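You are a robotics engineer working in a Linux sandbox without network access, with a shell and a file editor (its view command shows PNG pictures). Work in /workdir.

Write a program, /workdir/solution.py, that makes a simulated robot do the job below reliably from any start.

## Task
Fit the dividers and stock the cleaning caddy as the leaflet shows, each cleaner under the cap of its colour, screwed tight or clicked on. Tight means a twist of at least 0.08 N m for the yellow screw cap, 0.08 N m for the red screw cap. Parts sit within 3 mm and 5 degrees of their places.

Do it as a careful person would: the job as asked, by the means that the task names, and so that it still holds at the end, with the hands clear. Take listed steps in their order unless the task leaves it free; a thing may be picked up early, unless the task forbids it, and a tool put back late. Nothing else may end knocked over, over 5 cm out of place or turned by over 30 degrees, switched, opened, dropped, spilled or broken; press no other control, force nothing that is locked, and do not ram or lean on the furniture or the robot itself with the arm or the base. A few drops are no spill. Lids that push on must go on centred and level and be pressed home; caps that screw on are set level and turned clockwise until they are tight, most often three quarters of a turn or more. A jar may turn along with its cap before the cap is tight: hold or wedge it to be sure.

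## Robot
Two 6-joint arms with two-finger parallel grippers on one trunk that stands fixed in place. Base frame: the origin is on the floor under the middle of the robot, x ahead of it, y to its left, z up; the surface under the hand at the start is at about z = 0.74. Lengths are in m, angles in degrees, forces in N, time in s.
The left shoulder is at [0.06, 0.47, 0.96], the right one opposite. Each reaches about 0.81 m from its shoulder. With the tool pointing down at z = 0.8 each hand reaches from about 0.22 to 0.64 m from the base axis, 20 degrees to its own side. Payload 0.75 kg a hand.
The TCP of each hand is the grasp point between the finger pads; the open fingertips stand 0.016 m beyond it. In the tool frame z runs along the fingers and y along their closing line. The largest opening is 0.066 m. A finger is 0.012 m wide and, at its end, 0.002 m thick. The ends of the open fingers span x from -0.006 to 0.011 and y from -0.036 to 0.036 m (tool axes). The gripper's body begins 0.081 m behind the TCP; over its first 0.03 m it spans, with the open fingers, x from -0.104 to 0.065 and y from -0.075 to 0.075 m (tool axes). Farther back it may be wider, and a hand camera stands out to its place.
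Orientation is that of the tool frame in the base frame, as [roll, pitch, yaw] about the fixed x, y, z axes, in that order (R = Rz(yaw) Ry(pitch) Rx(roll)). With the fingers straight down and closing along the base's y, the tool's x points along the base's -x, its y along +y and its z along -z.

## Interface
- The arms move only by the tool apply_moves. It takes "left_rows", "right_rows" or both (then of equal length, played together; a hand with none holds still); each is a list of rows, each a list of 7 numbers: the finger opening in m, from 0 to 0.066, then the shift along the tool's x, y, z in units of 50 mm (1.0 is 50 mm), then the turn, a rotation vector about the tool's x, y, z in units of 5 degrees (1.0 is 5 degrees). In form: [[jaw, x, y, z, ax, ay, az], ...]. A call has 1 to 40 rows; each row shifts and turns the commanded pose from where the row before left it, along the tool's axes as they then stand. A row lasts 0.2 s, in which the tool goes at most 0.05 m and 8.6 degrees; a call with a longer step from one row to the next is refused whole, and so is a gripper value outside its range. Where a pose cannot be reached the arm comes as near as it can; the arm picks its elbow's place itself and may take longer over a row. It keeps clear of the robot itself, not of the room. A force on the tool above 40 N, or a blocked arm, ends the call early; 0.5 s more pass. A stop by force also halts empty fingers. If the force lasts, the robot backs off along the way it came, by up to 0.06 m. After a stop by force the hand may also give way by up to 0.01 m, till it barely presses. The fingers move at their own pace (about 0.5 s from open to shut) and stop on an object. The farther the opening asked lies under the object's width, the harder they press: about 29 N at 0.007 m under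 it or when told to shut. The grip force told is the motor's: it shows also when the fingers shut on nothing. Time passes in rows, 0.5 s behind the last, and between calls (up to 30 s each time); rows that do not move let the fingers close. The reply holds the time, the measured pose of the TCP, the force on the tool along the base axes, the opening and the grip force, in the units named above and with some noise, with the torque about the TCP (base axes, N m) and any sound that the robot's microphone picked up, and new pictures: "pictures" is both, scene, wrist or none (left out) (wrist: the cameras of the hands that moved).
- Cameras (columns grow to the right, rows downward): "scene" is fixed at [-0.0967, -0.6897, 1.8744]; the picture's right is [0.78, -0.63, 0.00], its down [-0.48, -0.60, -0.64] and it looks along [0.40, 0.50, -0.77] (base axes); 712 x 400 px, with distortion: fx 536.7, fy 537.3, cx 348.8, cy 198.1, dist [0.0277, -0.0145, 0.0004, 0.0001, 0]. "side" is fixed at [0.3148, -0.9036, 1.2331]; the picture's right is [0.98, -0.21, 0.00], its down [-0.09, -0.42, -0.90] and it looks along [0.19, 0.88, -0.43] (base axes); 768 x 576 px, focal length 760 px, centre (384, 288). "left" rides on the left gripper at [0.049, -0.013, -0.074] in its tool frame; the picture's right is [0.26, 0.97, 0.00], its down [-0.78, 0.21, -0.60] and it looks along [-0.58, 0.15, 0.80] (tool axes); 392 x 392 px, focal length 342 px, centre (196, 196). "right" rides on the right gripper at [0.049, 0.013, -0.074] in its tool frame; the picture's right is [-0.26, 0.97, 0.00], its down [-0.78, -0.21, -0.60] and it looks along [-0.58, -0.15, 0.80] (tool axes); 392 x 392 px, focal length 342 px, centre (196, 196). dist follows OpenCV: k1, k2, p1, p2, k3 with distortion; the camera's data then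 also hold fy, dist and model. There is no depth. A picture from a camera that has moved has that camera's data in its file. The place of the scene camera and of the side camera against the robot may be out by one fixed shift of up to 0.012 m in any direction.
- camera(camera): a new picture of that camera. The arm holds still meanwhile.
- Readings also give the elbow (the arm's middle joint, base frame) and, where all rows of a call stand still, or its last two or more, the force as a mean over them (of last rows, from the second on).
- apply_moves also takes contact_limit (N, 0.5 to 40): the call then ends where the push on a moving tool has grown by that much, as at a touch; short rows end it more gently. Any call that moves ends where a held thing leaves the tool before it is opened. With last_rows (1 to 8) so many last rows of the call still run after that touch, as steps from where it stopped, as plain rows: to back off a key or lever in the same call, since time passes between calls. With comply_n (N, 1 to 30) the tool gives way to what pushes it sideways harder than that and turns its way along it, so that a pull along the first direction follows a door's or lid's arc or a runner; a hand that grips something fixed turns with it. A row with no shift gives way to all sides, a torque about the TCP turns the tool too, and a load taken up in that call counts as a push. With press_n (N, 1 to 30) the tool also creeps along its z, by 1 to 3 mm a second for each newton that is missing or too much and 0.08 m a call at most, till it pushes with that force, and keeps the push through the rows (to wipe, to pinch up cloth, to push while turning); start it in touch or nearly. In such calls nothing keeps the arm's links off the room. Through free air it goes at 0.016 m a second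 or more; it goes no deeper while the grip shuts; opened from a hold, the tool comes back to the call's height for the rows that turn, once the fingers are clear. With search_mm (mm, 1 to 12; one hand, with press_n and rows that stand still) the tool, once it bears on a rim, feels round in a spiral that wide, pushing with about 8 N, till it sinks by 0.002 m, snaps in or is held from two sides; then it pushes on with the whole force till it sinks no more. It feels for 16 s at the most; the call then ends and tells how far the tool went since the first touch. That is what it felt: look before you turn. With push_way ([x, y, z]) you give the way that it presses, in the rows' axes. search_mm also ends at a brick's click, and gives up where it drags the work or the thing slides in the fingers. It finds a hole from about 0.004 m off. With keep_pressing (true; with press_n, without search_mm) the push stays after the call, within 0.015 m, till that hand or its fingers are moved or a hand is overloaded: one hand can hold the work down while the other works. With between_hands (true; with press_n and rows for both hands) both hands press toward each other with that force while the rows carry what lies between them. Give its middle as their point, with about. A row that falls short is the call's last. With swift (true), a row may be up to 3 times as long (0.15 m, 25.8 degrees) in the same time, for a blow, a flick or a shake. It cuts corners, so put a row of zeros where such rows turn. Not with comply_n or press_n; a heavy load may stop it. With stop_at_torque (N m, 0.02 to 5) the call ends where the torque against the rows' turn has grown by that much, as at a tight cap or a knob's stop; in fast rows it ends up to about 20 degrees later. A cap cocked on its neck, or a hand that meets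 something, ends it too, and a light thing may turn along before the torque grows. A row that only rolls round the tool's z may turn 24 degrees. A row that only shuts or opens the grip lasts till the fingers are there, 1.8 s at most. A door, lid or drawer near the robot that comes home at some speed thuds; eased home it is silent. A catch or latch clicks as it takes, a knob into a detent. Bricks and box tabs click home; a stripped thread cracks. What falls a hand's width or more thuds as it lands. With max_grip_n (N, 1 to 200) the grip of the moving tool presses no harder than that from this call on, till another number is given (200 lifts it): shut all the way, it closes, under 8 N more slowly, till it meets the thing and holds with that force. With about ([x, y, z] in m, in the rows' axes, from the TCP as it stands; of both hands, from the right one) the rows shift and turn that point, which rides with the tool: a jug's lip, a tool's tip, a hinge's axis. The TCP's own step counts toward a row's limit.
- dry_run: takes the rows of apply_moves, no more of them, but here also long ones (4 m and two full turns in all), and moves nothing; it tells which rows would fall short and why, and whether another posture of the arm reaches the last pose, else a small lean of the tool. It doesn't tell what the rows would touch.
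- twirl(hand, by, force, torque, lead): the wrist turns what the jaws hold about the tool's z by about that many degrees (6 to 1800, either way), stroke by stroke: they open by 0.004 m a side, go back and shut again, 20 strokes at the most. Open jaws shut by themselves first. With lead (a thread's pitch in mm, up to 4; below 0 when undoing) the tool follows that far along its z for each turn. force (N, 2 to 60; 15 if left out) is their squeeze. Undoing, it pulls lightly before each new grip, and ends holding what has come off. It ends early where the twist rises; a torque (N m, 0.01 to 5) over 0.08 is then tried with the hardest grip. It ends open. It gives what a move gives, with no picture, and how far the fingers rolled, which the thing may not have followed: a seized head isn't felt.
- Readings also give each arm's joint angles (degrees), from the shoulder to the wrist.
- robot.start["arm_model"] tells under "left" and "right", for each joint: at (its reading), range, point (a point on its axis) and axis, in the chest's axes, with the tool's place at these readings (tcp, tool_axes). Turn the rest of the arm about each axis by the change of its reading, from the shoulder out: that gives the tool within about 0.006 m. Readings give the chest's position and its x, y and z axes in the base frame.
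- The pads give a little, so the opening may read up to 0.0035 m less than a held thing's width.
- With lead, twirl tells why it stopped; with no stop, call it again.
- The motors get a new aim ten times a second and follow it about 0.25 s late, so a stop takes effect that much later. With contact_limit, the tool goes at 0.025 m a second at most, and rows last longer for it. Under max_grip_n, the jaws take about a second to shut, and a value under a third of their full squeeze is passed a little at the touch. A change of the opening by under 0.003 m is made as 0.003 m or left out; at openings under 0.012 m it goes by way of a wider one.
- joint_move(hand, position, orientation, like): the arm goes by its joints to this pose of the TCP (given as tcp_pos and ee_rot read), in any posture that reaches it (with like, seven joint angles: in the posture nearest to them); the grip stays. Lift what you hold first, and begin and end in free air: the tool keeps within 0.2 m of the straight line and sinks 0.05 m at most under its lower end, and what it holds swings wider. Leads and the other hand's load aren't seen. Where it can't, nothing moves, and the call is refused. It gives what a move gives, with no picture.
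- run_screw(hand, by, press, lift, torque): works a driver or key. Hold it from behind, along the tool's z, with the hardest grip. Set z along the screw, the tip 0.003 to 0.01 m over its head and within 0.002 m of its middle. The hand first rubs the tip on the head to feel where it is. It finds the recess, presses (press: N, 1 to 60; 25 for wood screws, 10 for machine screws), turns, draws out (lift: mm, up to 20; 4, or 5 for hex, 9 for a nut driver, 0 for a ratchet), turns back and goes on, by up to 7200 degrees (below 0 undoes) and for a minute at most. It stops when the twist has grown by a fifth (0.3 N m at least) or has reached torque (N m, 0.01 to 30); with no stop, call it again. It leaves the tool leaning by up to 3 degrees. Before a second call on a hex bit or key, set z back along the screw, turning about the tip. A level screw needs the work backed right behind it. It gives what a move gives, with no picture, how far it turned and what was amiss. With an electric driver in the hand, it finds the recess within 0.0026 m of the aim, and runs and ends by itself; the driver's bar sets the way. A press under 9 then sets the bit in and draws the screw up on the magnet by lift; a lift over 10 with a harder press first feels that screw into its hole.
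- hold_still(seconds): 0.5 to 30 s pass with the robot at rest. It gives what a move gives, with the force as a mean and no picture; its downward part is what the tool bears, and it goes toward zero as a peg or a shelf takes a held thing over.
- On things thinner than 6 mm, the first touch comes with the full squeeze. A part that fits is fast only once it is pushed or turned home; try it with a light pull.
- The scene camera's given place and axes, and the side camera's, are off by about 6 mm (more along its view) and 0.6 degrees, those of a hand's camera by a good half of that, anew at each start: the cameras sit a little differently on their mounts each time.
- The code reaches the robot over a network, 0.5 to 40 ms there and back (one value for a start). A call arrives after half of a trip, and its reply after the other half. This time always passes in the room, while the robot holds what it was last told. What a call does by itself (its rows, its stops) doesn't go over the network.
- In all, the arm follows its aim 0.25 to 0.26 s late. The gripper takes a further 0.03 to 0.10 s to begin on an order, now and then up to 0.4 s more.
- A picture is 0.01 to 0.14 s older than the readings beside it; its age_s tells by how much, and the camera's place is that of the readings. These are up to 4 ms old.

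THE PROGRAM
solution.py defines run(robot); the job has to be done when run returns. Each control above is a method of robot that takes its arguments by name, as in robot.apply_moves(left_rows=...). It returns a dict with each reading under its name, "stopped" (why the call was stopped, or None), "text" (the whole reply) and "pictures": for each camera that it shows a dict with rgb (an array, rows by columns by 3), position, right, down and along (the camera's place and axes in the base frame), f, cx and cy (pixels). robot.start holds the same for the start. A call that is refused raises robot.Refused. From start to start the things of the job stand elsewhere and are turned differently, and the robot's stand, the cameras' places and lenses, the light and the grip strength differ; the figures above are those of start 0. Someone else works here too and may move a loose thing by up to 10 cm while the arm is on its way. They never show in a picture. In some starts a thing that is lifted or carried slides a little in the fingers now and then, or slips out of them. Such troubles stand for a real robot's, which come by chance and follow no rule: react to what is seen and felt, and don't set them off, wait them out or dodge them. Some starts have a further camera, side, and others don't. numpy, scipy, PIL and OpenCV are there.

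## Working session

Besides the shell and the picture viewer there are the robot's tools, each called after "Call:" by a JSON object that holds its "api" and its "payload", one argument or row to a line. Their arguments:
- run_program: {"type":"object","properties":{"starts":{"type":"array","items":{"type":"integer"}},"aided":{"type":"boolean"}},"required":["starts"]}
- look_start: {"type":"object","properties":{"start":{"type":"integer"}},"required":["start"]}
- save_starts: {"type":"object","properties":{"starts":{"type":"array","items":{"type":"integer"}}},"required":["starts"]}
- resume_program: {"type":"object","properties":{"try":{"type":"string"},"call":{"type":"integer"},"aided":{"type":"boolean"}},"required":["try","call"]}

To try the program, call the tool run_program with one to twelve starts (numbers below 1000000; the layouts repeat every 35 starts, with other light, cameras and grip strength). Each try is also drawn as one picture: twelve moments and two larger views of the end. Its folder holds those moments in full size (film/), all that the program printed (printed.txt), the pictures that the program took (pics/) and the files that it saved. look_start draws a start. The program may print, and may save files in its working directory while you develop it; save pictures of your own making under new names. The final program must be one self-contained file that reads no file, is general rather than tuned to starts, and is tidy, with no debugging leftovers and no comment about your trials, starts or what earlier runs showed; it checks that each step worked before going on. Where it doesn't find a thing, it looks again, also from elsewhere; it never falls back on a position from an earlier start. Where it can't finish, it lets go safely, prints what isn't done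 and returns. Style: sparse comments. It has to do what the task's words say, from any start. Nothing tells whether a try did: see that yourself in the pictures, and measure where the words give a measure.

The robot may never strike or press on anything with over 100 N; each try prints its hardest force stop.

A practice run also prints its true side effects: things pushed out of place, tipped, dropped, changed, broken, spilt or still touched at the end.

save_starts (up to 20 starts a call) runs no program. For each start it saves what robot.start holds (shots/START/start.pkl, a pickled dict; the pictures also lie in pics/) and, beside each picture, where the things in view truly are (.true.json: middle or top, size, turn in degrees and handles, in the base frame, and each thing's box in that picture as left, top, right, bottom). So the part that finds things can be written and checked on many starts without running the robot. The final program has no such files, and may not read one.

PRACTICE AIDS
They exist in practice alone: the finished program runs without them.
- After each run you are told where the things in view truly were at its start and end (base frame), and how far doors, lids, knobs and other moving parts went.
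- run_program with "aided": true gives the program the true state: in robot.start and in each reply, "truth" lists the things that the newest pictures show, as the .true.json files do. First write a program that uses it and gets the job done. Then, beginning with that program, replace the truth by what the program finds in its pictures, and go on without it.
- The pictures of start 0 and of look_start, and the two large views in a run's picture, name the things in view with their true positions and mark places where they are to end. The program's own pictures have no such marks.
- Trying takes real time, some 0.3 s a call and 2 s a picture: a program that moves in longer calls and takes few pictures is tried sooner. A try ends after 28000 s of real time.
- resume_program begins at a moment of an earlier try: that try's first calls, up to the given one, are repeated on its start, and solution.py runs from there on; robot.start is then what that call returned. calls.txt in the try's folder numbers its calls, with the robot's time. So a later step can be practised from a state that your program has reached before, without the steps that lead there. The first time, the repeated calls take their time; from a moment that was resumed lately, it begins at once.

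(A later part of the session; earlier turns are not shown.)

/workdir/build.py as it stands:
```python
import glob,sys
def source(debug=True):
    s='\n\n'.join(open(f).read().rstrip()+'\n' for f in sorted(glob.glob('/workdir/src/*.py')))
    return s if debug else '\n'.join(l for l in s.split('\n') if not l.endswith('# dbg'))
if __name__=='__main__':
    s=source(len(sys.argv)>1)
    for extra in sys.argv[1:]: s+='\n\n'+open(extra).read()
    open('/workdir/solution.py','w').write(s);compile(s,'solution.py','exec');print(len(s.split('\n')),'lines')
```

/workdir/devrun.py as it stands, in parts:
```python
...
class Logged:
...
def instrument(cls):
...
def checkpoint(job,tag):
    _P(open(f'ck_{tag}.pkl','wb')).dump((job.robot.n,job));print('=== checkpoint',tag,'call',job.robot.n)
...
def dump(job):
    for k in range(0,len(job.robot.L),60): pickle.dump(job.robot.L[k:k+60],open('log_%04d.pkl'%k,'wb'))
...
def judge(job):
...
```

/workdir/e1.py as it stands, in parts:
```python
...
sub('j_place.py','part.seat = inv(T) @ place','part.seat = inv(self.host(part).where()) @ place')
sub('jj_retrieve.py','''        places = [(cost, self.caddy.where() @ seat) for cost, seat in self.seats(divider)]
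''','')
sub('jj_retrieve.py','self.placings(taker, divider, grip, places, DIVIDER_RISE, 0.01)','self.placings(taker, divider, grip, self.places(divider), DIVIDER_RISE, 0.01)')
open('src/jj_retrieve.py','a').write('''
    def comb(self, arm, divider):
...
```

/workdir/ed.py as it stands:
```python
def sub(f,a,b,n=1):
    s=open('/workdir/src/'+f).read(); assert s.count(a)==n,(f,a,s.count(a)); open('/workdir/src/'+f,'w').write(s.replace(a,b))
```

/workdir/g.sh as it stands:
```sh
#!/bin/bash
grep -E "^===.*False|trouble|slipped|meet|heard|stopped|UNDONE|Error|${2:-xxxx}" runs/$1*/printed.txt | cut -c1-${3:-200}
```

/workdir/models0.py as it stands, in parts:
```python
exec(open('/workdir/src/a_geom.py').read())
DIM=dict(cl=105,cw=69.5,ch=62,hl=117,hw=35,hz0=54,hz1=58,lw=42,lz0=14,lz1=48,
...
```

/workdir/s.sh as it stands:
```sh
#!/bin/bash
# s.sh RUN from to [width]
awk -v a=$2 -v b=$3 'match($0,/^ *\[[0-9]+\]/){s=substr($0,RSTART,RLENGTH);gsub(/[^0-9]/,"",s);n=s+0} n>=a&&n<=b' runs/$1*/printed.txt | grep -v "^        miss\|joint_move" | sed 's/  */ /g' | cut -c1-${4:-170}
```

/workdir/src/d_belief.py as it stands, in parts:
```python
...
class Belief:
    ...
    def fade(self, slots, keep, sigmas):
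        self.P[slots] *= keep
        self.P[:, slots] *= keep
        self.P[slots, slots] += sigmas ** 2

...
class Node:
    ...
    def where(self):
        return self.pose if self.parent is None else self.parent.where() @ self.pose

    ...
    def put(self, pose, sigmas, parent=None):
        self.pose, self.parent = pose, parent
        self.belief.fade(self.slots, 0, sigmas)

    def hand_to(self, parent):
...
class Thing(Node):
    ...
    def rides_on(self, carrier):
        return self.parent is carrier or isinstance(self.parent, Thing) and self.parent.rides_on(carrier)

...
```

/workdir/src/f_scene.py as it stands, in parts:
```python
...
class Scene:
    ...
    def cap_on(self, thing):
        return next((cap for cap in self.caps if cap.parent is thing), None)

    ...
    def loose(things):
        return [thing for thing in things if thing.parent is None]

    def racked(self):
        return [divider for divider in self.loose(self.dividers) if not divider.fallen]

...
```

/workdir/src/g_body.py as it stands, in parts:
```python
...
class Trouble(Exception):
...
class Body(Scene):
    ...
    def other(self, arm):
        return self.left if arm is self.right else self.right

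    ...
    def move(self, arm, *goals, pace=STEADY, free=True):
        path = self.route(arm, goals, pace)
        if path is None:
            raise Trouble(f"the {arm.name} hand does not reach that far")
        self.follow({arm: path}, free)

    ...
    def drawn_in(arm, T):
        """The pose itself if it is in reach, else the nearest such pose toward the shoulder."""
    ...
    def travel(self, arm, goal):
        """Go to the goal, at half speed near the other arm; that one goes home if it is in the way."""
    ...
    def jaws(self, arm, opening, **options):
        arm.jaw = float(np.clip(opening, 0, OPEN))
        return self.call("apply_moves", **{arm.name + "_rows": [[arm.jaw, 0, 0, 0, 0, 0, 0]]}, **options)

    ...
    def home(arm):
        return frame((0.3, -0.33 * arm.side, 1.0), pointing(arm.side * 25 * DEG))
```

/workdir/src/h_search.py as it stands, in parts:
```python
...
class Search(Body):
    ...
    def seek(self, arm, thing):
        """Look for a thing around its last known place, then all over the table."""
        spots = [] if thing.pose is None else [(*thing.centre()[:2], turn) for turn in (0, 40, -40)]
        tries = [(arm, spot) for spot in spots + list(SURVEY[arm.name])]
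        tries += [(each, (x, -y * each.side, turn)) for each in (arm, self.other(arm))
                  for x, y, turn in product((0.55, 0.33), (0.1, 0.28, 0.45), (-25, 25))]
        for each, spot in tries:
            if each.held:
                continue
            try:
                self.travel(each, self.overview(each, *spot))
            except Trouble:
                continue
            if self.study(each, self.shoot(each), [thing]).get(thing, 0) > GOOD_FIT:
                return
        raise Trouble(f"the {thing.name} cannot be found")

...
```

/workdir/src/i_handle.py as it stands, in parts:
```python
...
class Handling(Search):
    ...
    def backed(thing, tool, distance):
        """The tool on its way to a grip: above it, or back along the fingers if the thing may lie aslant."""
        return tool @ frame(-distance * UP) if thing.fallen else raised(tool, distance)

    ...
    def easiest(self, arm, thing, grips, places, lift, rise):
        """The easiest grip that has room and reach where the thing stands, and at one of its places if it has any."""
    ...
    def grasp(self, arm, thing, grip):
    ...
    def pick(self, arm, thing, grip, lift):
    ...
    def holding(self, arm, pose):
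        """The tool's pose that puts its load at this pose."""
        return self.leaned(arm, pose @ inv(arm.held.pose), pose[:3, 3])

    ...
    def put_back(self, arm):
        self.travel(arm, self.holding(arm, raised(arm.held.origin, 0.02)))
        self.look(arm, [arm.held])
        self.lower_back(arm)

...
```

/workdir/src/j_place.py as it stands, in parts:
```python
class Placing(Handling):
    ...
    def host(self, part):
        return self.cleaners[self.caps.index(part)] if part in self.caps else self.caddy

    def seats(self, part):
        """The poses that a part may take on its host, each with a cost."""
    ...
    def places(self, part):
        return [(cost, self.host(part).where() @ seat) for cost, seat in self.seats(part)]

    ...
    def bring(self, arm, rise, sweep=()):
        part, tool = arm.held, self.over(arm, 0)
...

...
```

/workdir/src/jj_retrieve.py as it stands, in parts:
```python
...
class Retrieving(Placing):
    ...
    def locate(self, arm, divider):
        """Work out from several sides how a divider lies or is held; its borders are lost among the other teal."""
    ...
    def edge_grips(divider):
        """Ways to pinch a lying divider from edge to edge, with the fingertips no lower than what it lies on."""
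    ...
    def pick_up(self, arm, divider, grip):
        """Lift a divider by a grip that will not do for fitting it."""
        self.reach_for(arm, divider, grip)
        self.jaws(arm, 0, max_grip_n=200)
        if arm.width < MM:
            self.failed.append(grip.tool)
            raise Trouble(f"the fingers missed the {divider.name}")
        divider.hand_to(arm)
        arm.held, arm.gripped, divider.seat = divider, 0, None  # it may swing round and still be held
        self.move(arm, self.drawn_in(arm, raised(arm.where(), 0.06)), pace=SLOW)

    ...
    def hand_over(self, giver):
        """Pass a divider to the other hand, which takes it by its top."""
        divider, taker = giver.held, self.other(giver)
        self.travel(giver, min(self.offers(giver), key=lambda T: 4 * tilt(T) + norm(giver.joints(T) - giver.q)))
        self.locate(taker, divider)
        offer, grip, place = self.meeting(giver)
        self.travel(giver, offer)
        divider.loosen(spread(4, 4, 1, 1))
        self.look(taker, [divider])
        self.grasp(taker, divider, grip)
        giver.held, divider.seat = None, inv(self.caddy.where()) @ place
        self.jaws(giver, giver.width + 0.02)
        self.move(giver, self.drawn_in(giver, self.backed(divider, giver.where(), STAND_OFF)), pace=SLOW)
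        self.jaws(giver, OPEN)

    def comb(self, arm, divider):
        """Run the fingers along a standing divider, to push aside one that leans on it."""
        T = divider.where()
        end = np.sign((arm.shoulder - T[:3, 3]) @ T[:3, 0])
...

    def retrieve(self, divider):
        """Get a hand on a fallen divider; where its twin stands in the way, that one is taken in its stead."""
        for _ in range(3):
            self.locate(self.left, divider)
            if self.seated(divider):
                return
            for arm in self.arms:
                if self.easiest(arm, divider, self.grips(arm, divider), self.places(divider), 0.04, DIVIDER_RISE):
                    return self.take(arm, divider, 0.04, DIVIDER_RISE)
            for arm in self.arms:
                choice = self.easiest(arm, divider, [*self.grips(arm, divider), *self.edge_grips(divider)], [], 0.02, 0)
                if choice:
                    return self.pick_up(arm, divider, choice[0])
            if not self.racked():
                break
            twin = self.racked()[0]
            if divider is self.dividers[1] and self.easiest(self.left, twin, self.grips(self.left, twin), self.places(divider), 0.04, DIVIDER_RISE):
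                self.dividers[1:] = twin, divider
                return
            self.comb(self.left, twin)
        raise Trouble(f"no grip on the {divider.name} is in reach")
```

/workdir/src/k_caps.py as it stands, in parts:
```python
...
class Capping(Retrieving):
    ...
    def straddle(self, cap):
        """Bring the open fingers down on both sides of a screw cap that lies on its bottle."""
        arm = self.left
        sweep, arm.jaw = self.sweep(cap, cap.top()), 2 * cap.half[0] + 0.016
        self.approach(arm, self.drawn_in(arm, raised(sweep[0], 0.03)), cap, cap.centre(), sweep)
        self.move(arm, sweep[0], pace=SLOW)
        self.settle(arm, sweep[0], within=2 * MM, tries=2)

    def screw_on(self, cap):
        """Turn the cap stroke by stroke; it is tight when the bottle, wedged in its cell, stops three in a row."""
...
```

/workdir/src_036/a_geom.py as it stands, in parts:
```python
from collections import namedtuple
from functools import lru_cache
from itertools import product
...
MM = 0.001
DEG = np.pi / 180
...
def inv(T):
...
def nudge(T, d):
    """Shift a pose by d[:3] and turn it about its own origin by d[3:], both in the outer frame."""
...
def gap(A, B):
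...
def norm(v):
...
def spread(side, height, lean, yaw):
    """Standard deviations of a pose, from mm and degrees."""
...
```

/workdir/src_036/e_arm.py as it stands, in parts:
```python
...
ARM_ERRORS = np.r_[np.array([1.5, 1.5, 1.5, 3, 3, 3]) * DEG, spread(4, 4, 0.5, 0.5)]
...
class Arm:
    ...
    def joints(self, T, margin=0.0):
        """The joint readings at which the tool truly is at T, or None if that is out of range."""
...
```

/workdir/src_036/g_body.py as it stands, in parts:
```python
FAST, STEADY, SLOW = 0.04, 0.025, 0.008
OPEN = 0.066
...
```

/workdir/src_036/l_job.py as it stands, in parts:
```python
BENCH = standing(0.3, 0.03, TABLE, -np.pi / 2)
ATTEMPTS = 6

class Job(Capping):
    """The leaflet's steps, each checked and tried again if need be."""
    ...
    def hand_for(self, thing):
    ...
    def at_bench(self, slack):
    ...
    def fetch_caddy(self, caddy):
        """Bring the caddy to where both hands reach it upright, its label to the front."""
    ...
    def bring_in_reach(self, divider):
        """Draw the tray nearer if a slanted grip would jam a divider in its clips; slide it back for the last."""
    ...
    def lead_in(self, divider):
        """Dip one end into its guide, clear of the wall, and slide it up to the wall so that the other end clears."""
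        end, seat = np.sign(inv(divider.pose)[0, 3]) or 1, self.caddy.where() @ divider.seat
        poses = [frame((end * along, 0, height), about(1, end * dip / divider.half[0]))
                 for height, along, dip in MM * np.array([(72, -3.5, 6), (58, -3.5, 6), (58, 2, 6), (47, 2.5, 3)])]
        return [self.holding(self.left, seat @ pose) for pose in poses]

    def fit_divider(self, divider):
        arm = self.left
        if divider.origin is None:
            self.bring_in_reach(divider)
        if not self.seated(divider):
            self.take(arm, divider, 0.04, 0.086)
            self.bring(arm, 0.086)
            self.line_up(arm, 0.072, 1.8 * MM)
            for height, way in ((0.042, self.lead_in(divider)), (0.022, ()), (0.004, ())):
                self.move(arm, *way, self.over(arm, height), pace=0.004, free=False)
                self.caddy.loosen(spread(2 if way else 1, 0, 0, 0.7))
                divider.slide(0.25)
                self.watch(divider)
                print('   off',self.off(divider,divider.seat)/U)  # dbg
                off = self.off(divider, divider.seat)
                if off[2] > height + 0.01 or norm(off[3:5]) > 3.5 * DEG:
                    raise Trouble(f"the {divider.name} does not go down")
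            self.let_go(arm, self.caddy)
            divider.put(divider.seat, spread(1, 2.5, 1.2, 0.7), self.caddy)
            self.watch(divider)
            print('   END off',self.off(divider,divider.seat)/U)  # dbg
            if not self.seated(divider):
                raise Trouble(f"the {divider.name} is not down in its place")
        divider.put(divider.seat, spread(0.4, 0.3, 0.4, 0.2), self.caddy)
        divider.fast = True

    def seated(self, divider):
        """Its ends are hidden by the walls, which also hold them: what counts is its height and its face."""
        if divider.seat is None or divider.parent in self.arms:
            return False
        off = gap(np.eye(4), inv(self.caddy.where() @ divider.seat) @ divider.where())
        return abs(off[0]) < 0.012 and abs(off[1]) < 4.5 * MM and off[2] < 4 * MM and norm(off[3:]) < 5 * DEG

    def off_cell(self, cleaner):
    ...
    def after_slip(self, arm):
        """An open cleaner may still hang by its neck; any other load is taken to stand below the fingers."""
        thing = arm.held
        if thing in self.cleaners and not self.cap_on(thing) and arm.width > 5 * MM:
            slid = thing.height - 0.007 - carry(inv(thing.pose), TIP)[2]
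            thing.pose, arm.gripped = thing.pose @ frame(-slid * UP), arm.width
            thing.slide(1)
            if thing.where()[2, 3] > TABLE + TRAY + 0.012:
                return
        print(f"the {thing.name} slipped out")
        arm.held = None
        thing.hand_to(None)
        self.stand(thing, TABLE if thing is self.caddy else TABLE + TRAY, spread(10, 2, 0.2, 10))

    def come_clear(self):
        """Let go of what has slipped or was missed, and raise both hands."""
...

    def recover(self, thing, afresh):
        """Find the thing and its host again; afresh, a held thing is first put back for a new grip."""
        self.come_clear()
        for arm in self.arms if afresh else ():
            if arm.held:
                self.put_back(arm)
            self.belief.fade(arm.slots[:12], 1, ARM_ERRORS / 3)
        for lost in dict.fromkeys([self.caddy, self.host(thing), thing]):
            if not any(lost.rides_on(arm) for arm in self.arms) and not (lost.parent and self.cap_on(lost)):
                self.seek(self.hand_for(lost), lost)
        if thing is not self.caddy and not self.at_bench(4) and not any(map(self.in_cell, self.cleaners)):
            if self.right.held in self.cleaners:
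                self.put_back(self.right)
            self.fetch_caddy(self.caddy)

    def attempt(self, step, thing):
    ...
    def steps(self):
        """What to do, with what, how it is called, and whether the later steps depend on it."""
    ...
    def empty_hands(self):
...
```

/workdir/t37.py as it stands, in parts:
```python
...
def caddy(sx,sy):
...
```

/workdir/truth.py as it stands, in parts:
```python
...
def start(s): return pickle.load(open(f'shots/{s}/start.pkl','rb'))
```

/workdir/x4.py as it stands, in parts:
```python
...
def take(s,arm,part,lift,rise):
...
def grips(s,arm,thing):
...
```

```bash
cd /workdir; cat > e2.py <<'E'
from ed import sub
s=open('src/jj_retrieve.py').read();s=s[:s.index('    def retrieve(')]
s+='''    def retrieve(self, divider):
        """Get a hand on a fallen divider; if its twin is easier to take, the two change roles."""
        twins = [divider] if divider is self.dividers[0] else self.loose(self.dividers[1:])
        for k in range(3):
            if k and self.racked():
                self.comb(self.left, self.racked()[0])
            self.locate(self.left, divider)
            if self.seated(divider):
                return
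            for twin, arm in product(twins, self.arms):
                choice = self.easiest(arm, twin, self.grips(arm, twin), self.places(divider), 0.04, DIVIDER_RISE)
                if choice:
                    print('   direct',twin.name,arm.name,choice[0].cost,choice[0].point/MM)  # dbg
                    divider.pose, twin.pose, twin.fallen = twin.pose, divider.pose, True
                    divider.seat = inv(self.caddy.where()) @ choice[1]
                    return self.pick(arm, divider, choice[0], 0.04)
            for arm in self.arms:
                choice = self.easiest(arm, divider, [*self.grips(arm, divider), *self.edge_grips(divider)], [], 0.02, 0)
                if choice:
                    print('   pinch',arm.name,choice[0].cost,choice[0].point/MM,choice[0].width)  # dbg
                    return self.pick_up(arm, divider, choice[0])
        raise Trouble(f"no grip on the {divider.name} is in reach")
'''
open('src/jj_retrieve.py','w').write(s)
sub('l_job.py','ATTEMPTS = 6','ATTEMPTS = 9')
sub('l_job.py','return [self.holding(self.left, seat @ pose) for pose in poses]','return [self.holding(divider.parent, seat @ pose) for pose in poses]')
sub('l_job.py','''        arm = self.left
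        if divider.origin is None:
            self.bring_in_reach(divider)
        if not self.seated(divider):
            self.take(arm, divider, 0.04, 0.086)
            self.bring(arm, 0.086)
''','''        if divider.fallen and divider.parent is None:
            self.retrieve(divider)
        elif divider.origin is None:
            self.bring_in_reach(divider)
        if divider.parent in self.arms and divider.seat is None:
            self.hand_over(divider.parent)
        if not self.seated(divider):
            arm = divider.parent if divider.parent in self.arms else self.left
            self.take(arm, divider, 0.04, DIVIDER_RISE)
            self.bring(arm, DIVIDER_RISE)
''')
sub('l_job.py','''        divider.put(divider.seat, spread(0.4, 0.3, 0.4, 0.2), self.caddy)
        divider.fast = True

    def seated(self, divider):
        """Its ends are hidden by the walls, which also hold them: what counts is its height and its face."""
        if divider.seat is None or divider.parent in self.arms:
            return False
        off = gap(np.eye(4), inv(self.caddy.where() @ divider.seat) @ divider.where())
        return abs(off[0]) < 0.012 and abs(off[1]) < 4.5 * MM and off[2] < 4 * MM and norm(off[3:]) < 5 * DEG
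''','''        divider.put(self.seats(divider)[0][1], spread(0.4, 0.3, 0.4, 0.2), self.caddy)
        divider.fast = True
''')
sub('l_job.py','''        arm.held = None
        thing.hand_to(None)
''','''        arm.held, thing.fallen = None, thing in self.dividers
        thing.hand_to(None)
''')
sub('l_job.py','''        """Find the thing and its host again; afresh, a held thing is first put back for a new grip."""
        self.come_clear()
        for arm in self.arms if afresh else ():
            if arm.held:
                self.put_back(arm)
            self.belief.fade(arm.slots[:12], 1, ARM_ERRORS / 3)
        for lost in dict.fromkeys([self.caddy, self.host(thing), thing]):
            if not any(lost.rides_on(arm) for arm in self.arms) and not (lost.parent and self.cap_on(lost)):
                self.seek(self.hand_for(lost), lost)
        if thing is not self.caddy and not self.at_bench(4) and not any(map(self.in_cell, self.cleaners)):
            if self.right.held in self.cleaners:
                self.put_back(self.right)
            self.fetch_caddy(self.caddy)
''','''        """Find the thing and its host again; afresh, a held thing gets a new grip, and a divider may have fallen."""
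        self.come_clear()
        if afresh:
            if thing in self.dividers and thing.parent not in self.arms:
                thing.fallen = True
                thing.hand_to(None)
            for arm in [arm for arm in self.arms if arm.held]:
                self.free_hand(arm)
            for arm in self.arms:
                self.belief.fade(arm.slots[:12], 1, ARM_ERRORS / 3)
        for lost in dict.fromkeys([self.caddy, self.host(thing), thing]):
            if not any(map(lost.rides_on, self.arms)) and not (self.cap_on(lost) if lost.parent else lost.fallen):
                self.seek(self.hand_for(lost), lost)
        if thing is not self.caddy and not self.at_bench(4) and not any(map(self.in_cell, self.cleaners)):
            if self.right.held:
                self.free_hand(self.right)
            self.fetch_caddy(self.caddy)
''')
sub('l_job.py','''    def recover(self, thing, afresh):''','''    def free_hand(self, arm):
        (self.hand_over if arm.held.fallen else self.put_back)(arm)

    def recover(self, thing, afresh):''')
sub('h_search.py','''        spots = [] if thing.pose is None''','''        arm = self.other(arm) if arm.held else arm
        spots = [] if thing.pose is None''')
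sub('jj_retrieve.py','''        divider.hand_to(arm)
        arm.held''','''        divider.origin = divider.where()
        divider.hand_to(arm)
        arm.held''')
E
python3 e2.py; diff src_036/l_job.py src/l_job.py | grep -n "right.held" ; cat x4.py; sed -n 1,142p src/k_caps.py
```

```text
69:<             if self.right.held in self.cleaners:
72:>             if self.right.held:
# tests of the recoveries: the program's own belief is falsified
_attempt,_take,_grips=Job.attempt,Job.take,Job.grips
SHIFT={('fetch_caddy','caddy'):(0.03,-0.08,20),('stock','blue can'):(-0.07,0.05,0),('stock','green shaker'):(-0.03,-0.02,0),('stock','red bottle'):(-0.02,0.09,35),
       ('click_on','green cap'):(0.06,0.06,0),('screw_on','yellow cap'):(-0.025,0.02,0)}
def attempt(s,step,thing):
    out=sys.stdout
    if step.__name__=='prepare': sys.stdout=open('quiet.txt','w')
    d=SHIFT.get((step.__name__,thing.name))
    if d: thing.pose=nudge(thing.pose,np.array([d[0],d[1],0,0,0,d[2]*DEG]));print('TEST belief shifted',thing.name,d)
    ok=_attempt(s,step,thing);sys.stdout=out
    print('===',step.__name__,thing.name,ok,'call',s.robot.n,'t',[r['t'] for _,_,r in s.robot.L if 't' in r][-1])
    return ok
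DONE=[]
def take(s,arm,part,lift,rise):
    _take(s,arm,part,lift,rise)
    if part is s.dividers[1] and not DONE:
        DONE.append(1);keep,old=BENCH.copy(),s.caddy.pose
        BENCH[:]=standing(0.35,-0.055,TABLE,-70*DEG);s.fetch_caddy(s.caddy);BENCH[:]=keep
        s.caddy.put(old,spread(1,0.2,0.1,0.5));print('TEST caddy moved');s.travel(s.right,s.home(s.right))
def grips(s,arm,thing):
    return [g for g in _grips(s,arm,thing) if thing.name!='red cap' or tilt(g.tool)>18*DEG]
Job.attempt,Job.take,Job.grips=attempt,take,grips
def run(robot):
    instrument(Job);job=Job(Logged(robot))
    try:
        undone=job.work();judge(job);print('UNDONE',undone)
    finally: dump(job)
STROKE = 100 * DEG
TWIST = 0.15
PUSHES = (14, 21, 28, 33)


class Capping(Retrieving):
    """Screwing and clicking caps on, with the left hand."""

    def sweep(self, cap, centre):
        """The tool's poses through that stroke about a screw cap which leaves the open fingers the most room."""
        options = []
        for yaw in np.radians(np.arange(-180, 180, 10)):
            poses = [frame(centre, pointing(yaw - turn)) for turn in np.linspace(0, STROKE, 7)]
            joints = [self.left.joints(T, 3 * DEG) for T in poses]
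            if all(q is not None for q in joints) and np.abs(np.diff(joints, axis=0)).max() < 1:
                room = min(self.room(carry(T, hand_skin(OPEN)), [cap, self.host(cap)]) for T in poses)
                options.append((min(room, 0.012) - 0.002 * abs(joints[3][5]), poses))
        if not options:
            raise Trouble(f"the {cap.name} is out of reach")
        return max(options, key=lambda option: option[0])[1]

    @staticmethod
    def held_square(cap):
        return tilt(cap.pose) < 4.5 * DEG and norm(inv(cap.pose)[:2, 3]) < 4 * MM

    def set_on(self, cap):
        """Lower a cap until it rests on its cleaner; returns whether the hand holds it ready for turning."""
        arm, cleaner, sweep = self.left, self.host(cap), ()
        rest, above = CAP_RESTS[cleaner.kind] - CAP_SEATS[cleaner.kind], cleaner.height - CAP_SEATS[cleaner.kind]
        self.take(arm, cap, above + 0.012, above + 0.018)
        if cap.kind == "screw cap" and self.held_square(cap):
            sweep = self.sweep(cap, self.over(arm, rest)[:3, 3])
            cap.seat = standing(*cap.seat[:3, 3], heading(inv(cleaner.where()) @ sweep[0] @ cap.pose))
        self.bring(arm, above + 0.018, sweep)
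        for _ in range(2):
            self.line_up(arm, above + 0.006, 1.3 * MM)
            self.move(arm, self.over(arm, rest - 0.002), pace=0.003, free=False)
            cleaner.loosen(spread(1, 0, 0.5, 1))
            cap.slide(0.3)
            self.watch(cap)
            off = self.off(cap, raised(cap.seat, rest))
            print('   set on',off/U); tr(self,cap.paint)  # dbg
            if norm(off[:2]) < 3 * MM and off[2] < 4.5 * MM and norm(off[3:5]) < 5 * DEG:
                return bool(sweep) and self.held_square(cap)
            self.move(arm, self.drawn_in(arm, raised(arm.where(), above + 0.01)), pace=SLOW, free=False)
            cleaner.loosen(spread(1, 0, 0.5, 1))
        raise Trouble(f"the {cap.name} does not sit level on the {cleaner.name}")

    def leave_on(self, cap, height):
        """The fingers have let go: the cap is taken to lie on its cleaner, which may have been shifted."""
        self.left.held = None
        cap.put(standing(0, 0, height), spread(0.7, 2.5, 1.5, 0), self.host(cap))
        self.host(cap).hand_to(self.caddy)
        self.stand(self.host(cap), CADDY_FLOOR, spread(3, 0.3, 0.2, 12 if cap.kind == "screw cap" else 1))
        self.caddy.loosen(spread(1, 0, 0, 0.5))

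    def sits(self, cap, height):
        """Whether a cap lies level on its cleaner, no higher than this; in doubt it is looked at from other sides."""
        for k in range(3):
            if k:
                cap.loosen(spread(1, 3, 2, 0))
                self.post(self.left, cap, cap.centre(), [self.left.where()])
            self.watch(cap)
            off = self.off(cap, standing(0, 0, height))
            print('   sits',off/U); tr(self,cap.paint)  # dbg
            if norm(off[:2]) < 3 * MM and off[2] < 3 * MM and norm(off[3:5]) < 5 * DEG:
                return True
        return False

    def lay_down(self, cap):
        rest = CAP_RESTS[self.host(cap).kind]
        self.let_go(self.left, self.host(cap), 0.035)
        self.leave_on(cap, rest)
        if not self.sits(cap, rest):
            raise Trouble(f"the {cap.name} lies askew")

    def fasten(self, cap):
        cap.put(standing(0, 0, CAP_SEATS[self.host(cap).kind]), spread(0.15, 0.4, 0.1, 0), self.host(cap))
        cap.fast = True

    def click_on(self, cap):
        arm, cleaner = self.left, self.host(cap)
        if cap.parent is not cleaner or not self.sits(cap, CAP_RESTS[cleaner.kind]):
            self.heard = ""
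            self.set_on(cap)
            self.lay_down(cap)
        if "snap" not in self.heard:
            self.press(arm, cap.top(), PUSHES, "snap")
            self.leave_on(cap, CAP_SEATS[cleaner.kind])
        if not self.sits(cap, CAP_SEATS[cleaner.kind]) or "snap" not in self.heard:
            raise Trouble(f"the {cap.name} does not click on")
        self.fasten(cap)

    def straddle(self, cap):
        """Bring the open fingers down on both sides of a screw cap that lies on its bottle."""
        arm = self.left
        sweep, arm.jaw = self.sweep(cap, cap.top()), 2 * cap.half[0] + 0.016
        self.approach(arm, self.drawn_in(arm, raised(sweep[0], 0.03)), cap, cap.centre(), sweep)
        self.move(arm, sweep[0], pace=SLOW)
        self.settle(arm, sweep[0], within=2 * MM, tries=2)

    def screw_on(self, cap):
        """Turn the cap stroke by stroke; it is tight when the bottle, wedged in its cell, stops three in a row."""
        arm, bottle, stops = self.left, self.host(cap), 0
        if cap.parent is not bottle and not self.set_on(cap):
            self.lay_down(cap)
        if cap.parent is bottle:
            self.straddle(cap)
        start = raised(arm.where(), min(0, cap.top()[2] - arm.where()[2, 3]) - 0.002)
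        self.leave_on(cap, CAP_SEATS["bottle"] + 0.002)
        for stroke in range(16):
            if stroke:
                arm.jaw = 2 * cap.half[0] + 0.014
                self.move(arm, start, free=False)
            reply = self.call("twirl", hand=arm.name, by=STROKE / DEG, force=15, torque=TWIST, lead=3)
            arm.jaw, stopped = min(arm.width, OPEN), reply["stopped"] or ""
            self.take_aim(arm)
            if "nothing" in stopped:
                raise Trouble(f"the fingers have lost the {cap.name}")
            stops = stops + 1 if "torque asked" in stopped else 0
            if stops == 3:
                break
        self.move(arm, self.drawn_in(arm, raised(arm.where(), 0.04)), pace=0.015)
        self.jaws(arm, OPEN)
        ran_down = stops == 3 and stroke > 7
        if not self.sits(cap, (CAP_RESTS if ran_down else CAP_SEATS)["bottle"]):
            self.unscrew(cap)
            raise Trouble(f"the {cap.name} did not take the thread")
        if stops < 3:
            raise Trouble(f"the {cap.name} is not tight yet")
        self.fasten(cap)

    def unscrew(self, cap):
        arm = self.left
        self.straddle(cap)
        self.call("twirl", hand=arm.name, by=-900, force=20, lead=-3)
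        if arm.width < 2 * cap.half[0] + 0.003:
            arm.jaw, arm.held, arm.gripped = 0, cap, arm.width
            cap.put(frame(PAD * UP + UP * 0.7 * cap.height, pointing(0)), spread(2, 3, 2, 0), arm)
        else:
            arm.jaw = min(arm.width, OPEN)
        self.take_aim(arm)
```

```bash
cd /workdir; cat > e3.py <<'E'
from ed import sub
sub('jj_retrieve.py','''        self.grasp(taker, divider, grip)
        giver.held, divider.seat = None, inv(self.caddy.where()) @ place
        self.jaws(giver, giver.width + 0.02)
        self.move(giver, self.drawn_in(giver, self.backed(divider, giver.where(), STAND_OFF)), pace=SLOW)
        self.jaws(giver, OPEN)
''','''        try:
            self.grasp(taker, divider, grip)
            giver.held, divider.seat = None, inv(self.caddy.where()) @ place
        finally:
            free = taker if giver.held else giver
            self.jaws(free, free.width + 0.02)
            self.move(free, self.drawn_in(free, self.backed(divider, free.where(), STAND_OFF)), pace=SLOW)
            self.jaws(free, OPEN)
''')
sub('l_job.py','''            if self.right.held:
''','''            if self.right.held not in (None, self.caddy):
''')
sub('l_job.py','''            try:
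                if arm.held:
                    self.put_back(arm)
            except Trouble:
                down''','''            with suppress(Trouble):
                if arm.held and not arm.held.fallen:
                    self.put_back(arm)
            if arm.held:
                down''')
sub('a_geom.py','from functools','from contextlib import suppress\nfrom functools')
E
python3 e3.py
for r in 038_start3026 038_start3034 038_start3042 037_start3035; do echo == $r; cat runs/$r/printed.txt | head -12; done; head -5 runs/038_start3026/calls.txt; grep -n -i "left the\|leaves\|slip\|stop" runs/038_start30{26,34,42}/calls.txt runs/037_start3035/calls.txt | cut -c1-220 | head
```

```text
== 038_start3026
trouble: stopped on the way: stopped in row 1 (left hand): the held thing left the tool; the commanded pose is now the measured one
the long divider slipped out
trouble: the long divider is not where it was
trouble: the long divider is not where it was
trouble: the fingers missed the long divider
trouble: the fingers missed the long divider
trouble: the fingers missed the long divider
not done: fit the long divider; fit the short divider 1; fit the short divider 2; stock the yellow bottle; stock the blue can; stock the orange can; stock the green shaker; stock the purple shaker; stock the red bottle; close the yellow bottle; close the blue can; close the orange can; close the green shaker; close the purple shaker; close the red bottle; check the stocked caddy
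== 038_start3034
trouble: stopped on the way: stopped in row 7 (right hand): the held thing left the tool; the commanded pose is now the measured one
the caddy slipped out
trouble: the long divider does not go down
trouble: stopped on the way: stopped in row 3 (left hand): the held thing left the tool; the commanded pose is now the measured one
the short divider 2 slipped out
the caddy is stocked
== 038_start3042
trouble: stopped on the way: stopped in row 6 (right hand): the held thing left the tool; the commanded pose is now the measured one
the caddy slipped out
trouble: stopped on the way: stopped in row 3 (right hand): the held thing left the tool; the commanded pose is now the measured one
the blue can slipped out
the caddy is stocked
== 037_start3035
trouble: stopped on the way: stopped in row 3 (right hand): the held thing left the tool; the commanded pose is now the measured one
the blue can slipped out
the caddy is stocked
1 1.8 s apply_moves
2 1.8 s camera
3 1.9 s camera
4 4.2 s apply_moves
5 4.2 s camera
```

```bash
cd /workdir; cat > x6.py <<'E'
# test of the retrieval: the dev program opens the fingers on each divider once, then only the dividers are fitted
import builtins
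_out=sys.stdout
def say(*a): print(*a);print(*a,file=_out)
_follow,_attempt=Job.follow,Job.attempt
PLAN={}
def follow(s,paths,free=True):
    arm=s.left;d=arm.held
    if d in s.dividers and arm in paths and PLAN.get(d):
        kind,rng=PLAN[d],s.rng
        if kind=='travel': PLAN[d]='now';return _follow(s,paths,free)
        PLAN[d]=None;path=paths[arm]
        if kind=='now': _follow(s,{arm:path[:rng.integers(1,9)]},free)
        else:
            _follow(s,paths,free)
            for _ in range(30):
                G=nudge(arm.where(),np.r_[rng.uniform(-.012,.012),rng.uniform(-.005,.005),-rng.uniform(0,.015),0,rng.uniform(-.12,.12),rng.uniform(-.06,.06)])
                if arm.joints(G) is not None: s.move(arm,G);break
        s.robot.apply_moves(left_rows=[[0.02,0,0,0,0,0,0]]);s.jaws(arm,0);raise Trouble('TEST drop '+kind)
    _follow(s,paths,free)
def attempt(s,step,thing):
    ok=_attempt(s,step,thing)
    if thing in s.dividers or not ok: say('===',thing.name,ok,'call',s.robot.n)
    return ok
_locate=Job.locate
def locate(s,arm,d):
    checkpoint(s,'%03d'%s.robot.n);_locate(s,arm,d);checkpoint(s,'%03d'%s.robot.n)
Job.follow,Job.attempt,Job.locate=follow,attempt,locate
def run(robot):
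    sys.stdout=open('full.txt','w');instrument(Job);job=Job(Logged(robot));job.rng=rng=np.random.default_rng(int(abs(robot.start['left_tcp_pos'][0])*1e4))
    for d in job.dividers: PLAN[d]='lift' if rng.random()<0.65 else 'travel'
    try:
        for step,thing,_,_ in list(job.steps())[:5]:
            if not job.attempt(step,thing): job.empty_hands();break
        for arm in job.arms: job.travel(arm,job.home(arm))
        judge(job)
    finally:
        dump(job);sys.stdout.close();sys.stdout=_out
        for l in open('full.txt'):
            if l.startswith(('trouble','   direct','   pinch','   meeting')): print(l.strip()[:70])
E
sed -i 's#runs/$1\*/printed.txt#$(ls runs/$1*/full.txt 2>/dev/null || ls runs/$1*/printed.txt)#' g.sh s.sh; cat g.sh
python3 build.py devrun.py x6.py; python3 dry.py 0 27 & python3 - <<'E'
E
wait; grep "^grip.*divider" v/dry0.txt v/dry27.txt; SRC=src_036 python3 dry.py 0 >/dev/null; grep "^grip.*divider" v/dry0.txt
```

```text
#!/bin/bash
grep -E "^===.*False|trouble|slipped|meet|heard|stopped|UNDONE|Error|${2:-xxxx}" $(ls runs/$1*/full.txt 2>/dev/null || ls runs/$1*/printed.txt) | cut -c1-${3:-200}
2567 lines
0 [] rows 2502 shots 169 32s []
27 [] rows 2579 shots 166 33s []
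v/dry0.txt:grip long divider [-70.00   0.00  45.00] cost 38 [167.25  19.54  85.67]
v/dry0.txt:grip short divider 1 [-18.00   0.00  45.00] cost 20 [173.62  19.89  87.82]
v/dry0.txt:grip short divider 2 [-32.00   0.00  45.00] cost 4 [180.00   0.00  90.00]
v/dry27.txt:grip long divider [-70.00   0.00  45.00] cost 44 [164.08  19.29  84.62]
v/dry27.txt:grip short divider 1 [-18.00   0.00  45.00] cost 20 [173.62  19.89  87.82]
v/dry27.txt:grip short divider 2 [-18.00   0.00  45.00] cost 11 [180.00  30.00  90.00]
grip long divider [-70.00   0.00  45.00] cost 38 [167.25  19.54  85.67]
grip short divider 1 [-18.00   0.00  45.00] cost 20 [173.62  19.89  87.82]
grip short divider 2 [-32.00   0.00  45.00] cost 4 [180.00   0.00  90.00]
```

Call:
{"api": "run_program", "payload": {
  "starts": [4001,4002,4003],
  "aided": true
}}

```text
start 4001: the program ran to its end; ended at 419 s after 289 calls; force stops 0; side effects: none; picture: runs/040_start4001/film.png
truly, at the start (base frame, m): cleaning caddy middle [0.55, -0.137, 0.771], turned -14.0 degrees; long divider middle [0.718, 0.17, 0.772], turned -90.0 degrees; short divider middle [0.678, 0.17, 0.772], turned -90.0 degrees; short divider middle [0.638, 0.17, 0.772], turned -90.0 degrees; yellow bottle middle [0.542, -0.455, 0.8], turned -90.0 degrees; blue can middle [0.542, -0.295, 0.807], turned -90.0 degrees; orange can middle [0.638, -0.375, 0.807], turned -90.0 degrees; green shaker middle [0.638, -0.455, 0.792], turned -90.0 degrees; purple shaker middle [0.638, -0.295, 0.792], turned -90.0 degrees; red bottle middle [0.542, -0.375, 0.8], turned -90.0 degrees; yellow screw cap middle [0.498, 0.17, 0.753], turned -90.0 degrees; blue spray cap middle [0.576, 0.092, 0.76], turned -90.0 degrees; orange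 spray cap middle [0.508, 0.341, 0.756], turned -108.0 degrees; green shaker lid middle [0.576, 0.17, 0.751], turned -90.0 degrees; purple shaker lid middle [0.498, 0.092, 0.751], turned -90.0 degrees; red screw cap middle [0.576, 0.248, 0.753], turned -90.0 degrees
truly, at the end (base frame, m): cleaning caddy middle [0.3, 0.04, 0.771], turned -90.0 degrees; long divider middle [0.3, 0.04, 0.772], turned 90.0 degrees; short divider middle [0.3, 0.006, 0.772], turned -180.0 degrees; short divider middle [0.3, 0.074, 0.772], turned -180.0 degrees; yellow bottle middle [0.542, -0.455, 0.8], turned -90.0 degrees; blue can middle [0.542, -0.295, 0.807], turned -90.0 degrees; orange can middle [0.638, -0.375, 0.807], turned -90.0 degrees; green shaker middle [0.638, -0.455, 0.792], turned -90.0 degrees; purple shaker middle [0.638, -0.295, 0.792], turned -90.0 degrees; red bottle middle [0.542, -0.375, 0.8], turned -90.0 degrees; yellow screw cap middle [0.472, 0.164, 0.753], turned -85.0 degrees; blue spray cap middle [0.554, 0.092, 0.76], turned -85.0 degrees; orange spray cap middle [0.508, 0.341, 0.756], turned -108.0 degrees; green shaker lid middle [0.549, 0.17, 0.751], turned -85.0 degrees; purple shaker lid middle [0.478, 0.086, 0.751], turned -86.0 degrees; red screw cap middle [0.543, 0.248, 0.753], turned -85.0 degrees
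=== long divider True call 150
=== short divider 1 True call 192
=== short divider 2 True call 284
trouble: TEST drop lift
pinch left 25.684252606989855 [ 72.80   0.00  27.95] 0.054959869208507
meeting 48.3588567320902 34.092771616963745 [-18.00   0.00  45.00] [ 4
trouble: TEST drop lift
trouble: TEST drop now
direct short divider 2 left 8.16 [ 18.00   0.00  45.00]
trouble: the short divider 2 does not go down

start 4002: the program ran to its end; ended at 677 s after 441 calls; force stops 0; side effects: none; picture: runs/040_start4002/film.png
truly, at the start (base frame, m): cleaning caddy middle [0.482, -0.072, 0.771], turned 162.0 degrees; long divider middle [0.668, 0.17, 0.772], turned -90.0 degrees; short divider middle [0.628, 0.17, 0.772], turned -90.0 degrees; short divider middle [0.588, 0.17, 0.772], turned -90.0 degrees; yellow bottle middle [0.492, -0.455, 0.8], turned -90.0 degrees; blue can middle [0.492, -0.295, 0.807], turned -90.0 degrees; orange can middle [0.588, -0.375, 0.807], turned -90.0 degrees; green shaker middle [0.588, -0.455, 0.792], turned -90.0 degrees; purple shaker middle [0.588, -0.295, 0.792], turned -90.0 degrees; red bottle middle [0.492, -0.375, 0.8], turned -90.0 degrees; yellow screw cap middle [0.448, 0.17, 0.753], turned -90.0 degrees; blue spray cap middle [0.526, 0.092, 0.76], turned -90.0 degrees; orange spray cap middle [0.448, 0.248, 0.76], turned -90.0 degrees; green shaker lid middle [0.526, 0.17, 0.751], turned -90.0 degrees; purple shaker lid middle [0.448, 0.092, 0.751], turned -90.0 degrees; red screw cap middle [0.526, 0.248, 0.753], turned -90.0 degrees
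truly, at the end (base frame, m): cleaning caddy middle [0.298, 0.029, 0.771], turned -90.0 degrees; long divider middle [0.678, 0.125, 0.76], turned -84.0 degrees; short divider middle [0.626, 0.172, 0.772], turned -90.0 degrees; short divider middle [0.586, 0.171, 0.772], turned -89.0 degrees; yellow bottle middle [0.492, -0.455, 0.8], turned -90.0 degrees; blue can middle [0.492, -0.295, 0.807], turned -90.0 degrees; orange can middle [0.588, -0.375, 0.807], turned -90.0 degrees; green shaker middle [0.588, -0.455, 0.792], turned -90.0 degrees; purple shaker middle [0.588, -0.295, 0.792], turned -90.0 degrees; red bottle middle [0.492, -0.375, 0.8], turned -90.0 degrees; yellow screw cap middle [0.446, 0.17, 0.753], turned -90.0 degrees; blue spray cap middle [0.523, 0.092, 0.76], turned -90.0 degrees; orange spray cap middle [0.446, 0.248, 0.76], turned -90.0 degrees; green shaker lid middle [0.523, 0.17, 0.751], turned -90.0 degrees; purple shaker lid middle [0.446, 0.092, 0.751], turned -90.0 degrees; red screw cap middle [0.523, 0.248, 0.753], turned -90.0 degrees
=== long divider False call 428
trouble: TEST drop lift
trouble: no grip on the long divider is in reach
trouble: no grip on the long divider is in reach
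trouble: no grip on the long divider is in reach
trouble: no grip on the long divider is in reach
trouble: no grip on the long divider is in reach
trouble: no grip on the long divider is in reach
trouble: no grip on the long divider is in reach
trouble: no grip on the long divider is in reach

start 4003: the program ran to its end; ended at 686 s after 449 calls; force stops 0; side effects: none; picture: runs/040_start4003/film.png
truly, at the start (base frame, m): cleaning caddy middle [0.543, -0.077, 0.771], turned -177.0 degrees; long divider middle [0.668, 0.17, 0.772], turned -90.0 degrees; short divider middle [0.628, 0.17, 0.772], turned -90.0 degrees; short divider middle [0.588, 0.17, 0.772], turned -90.0 degrees; yellow bottle middle [0.485, -0.454, 0.8], turned -91.0 degrees; blue can middle [0.488, -0.294, 0.807], turned -91.0 degrees; orange can middle [0.582, -0.376, 0.807], turned -91.0 degrees; green shaker middle [0.581, -0.456, 0.792], turned -91.0 degrees; purple shaker middle [0.584, -0.296, 0.792], turned -91.0 degrees; red bottle middle [0.486, -0.374, 0.8], turned -91.0 degrees; yellow screw cap middle [0.448, 0.17, 0.753], turned -90.0 degrees; blue spray cap middle [0.526, 0.092, 0.76], turned -90.0 degrees; orange spray cap middle [0.463, 0.34, 0.756], turned 36.0 degrees; green shaker lid middle [0.526, 0.17, 0.751], turned -90.0 degrees; purple shaker lid middle [0.448, 0.092, 0.751], turned -90.0 degrees; red screw cap middle [0.526, 0.248, 0.753], turned -90.0 degrees
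truly, at the end (base frame, m): cleaning caddy middle [0.296, 0.035, 0.771], turned -92.0 degrees; long divider middle [0.701, 0.155, 0.755], turned -107.0 degrees; short divider middle [0.625, 0.164, 0.772], turned -91.0 degrees; short divider middle [0.585, 0.168, 0.772], turned -91.0 degrees; yellow bottle middle [0.485, -0.454, 0.8], turned -91.0 degrees; blue can middle [0.488, -0.294, 0.807], turned -91.0 degrees; orange can middle [0.582, -0.376, 0.807], turned -91.0 degrees; green shaker middle [0.581, -0.456, 0.792], turned -91.0 degrees; purple shaker middle [0.584, -0.296, 0.792], turned -91.0 degrees; red bottle middle [0.486, -0.374, 0.8], turned -91.0 degrees; yellow screw cap middle [0.444, 0.167, 0.753], turned -91.0 degrees; blue spray cap middle [0.519, 0.088, 0.76], turned -91.0 degrees; orange spray cap middle [0.463, 0.34, 0.756], turned 36.0 degrees; green shaker lid middle [0.522, 0.166, 0.751], turned -91.0 degrees; purple shaker lid middle [0.443, 0.089, 0.751], turned -91.0 degrees; red screw cap middle [0.523, 0.244, 0.753], turned -91.0 degrees
=== long divider False call 436
trouble: TEST drop lift
pinch left 42.05194509050766 [ 91.80   0.00  27.95] 0.0546203776973692
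trouble: stopped on the way: stopped in row 4 (left hand): the held th
trouble: no grip on the long divider is in reach
trouble: no grip on the long divider is in reach
trouble: no grip on the long divider is in reach
trouble: no grip on the long divider is in reach
trouble: no grip on the long divider is in reach
trouble: no grip on the long divider is in reach
trouble: no grip on the long divider is in reach
```

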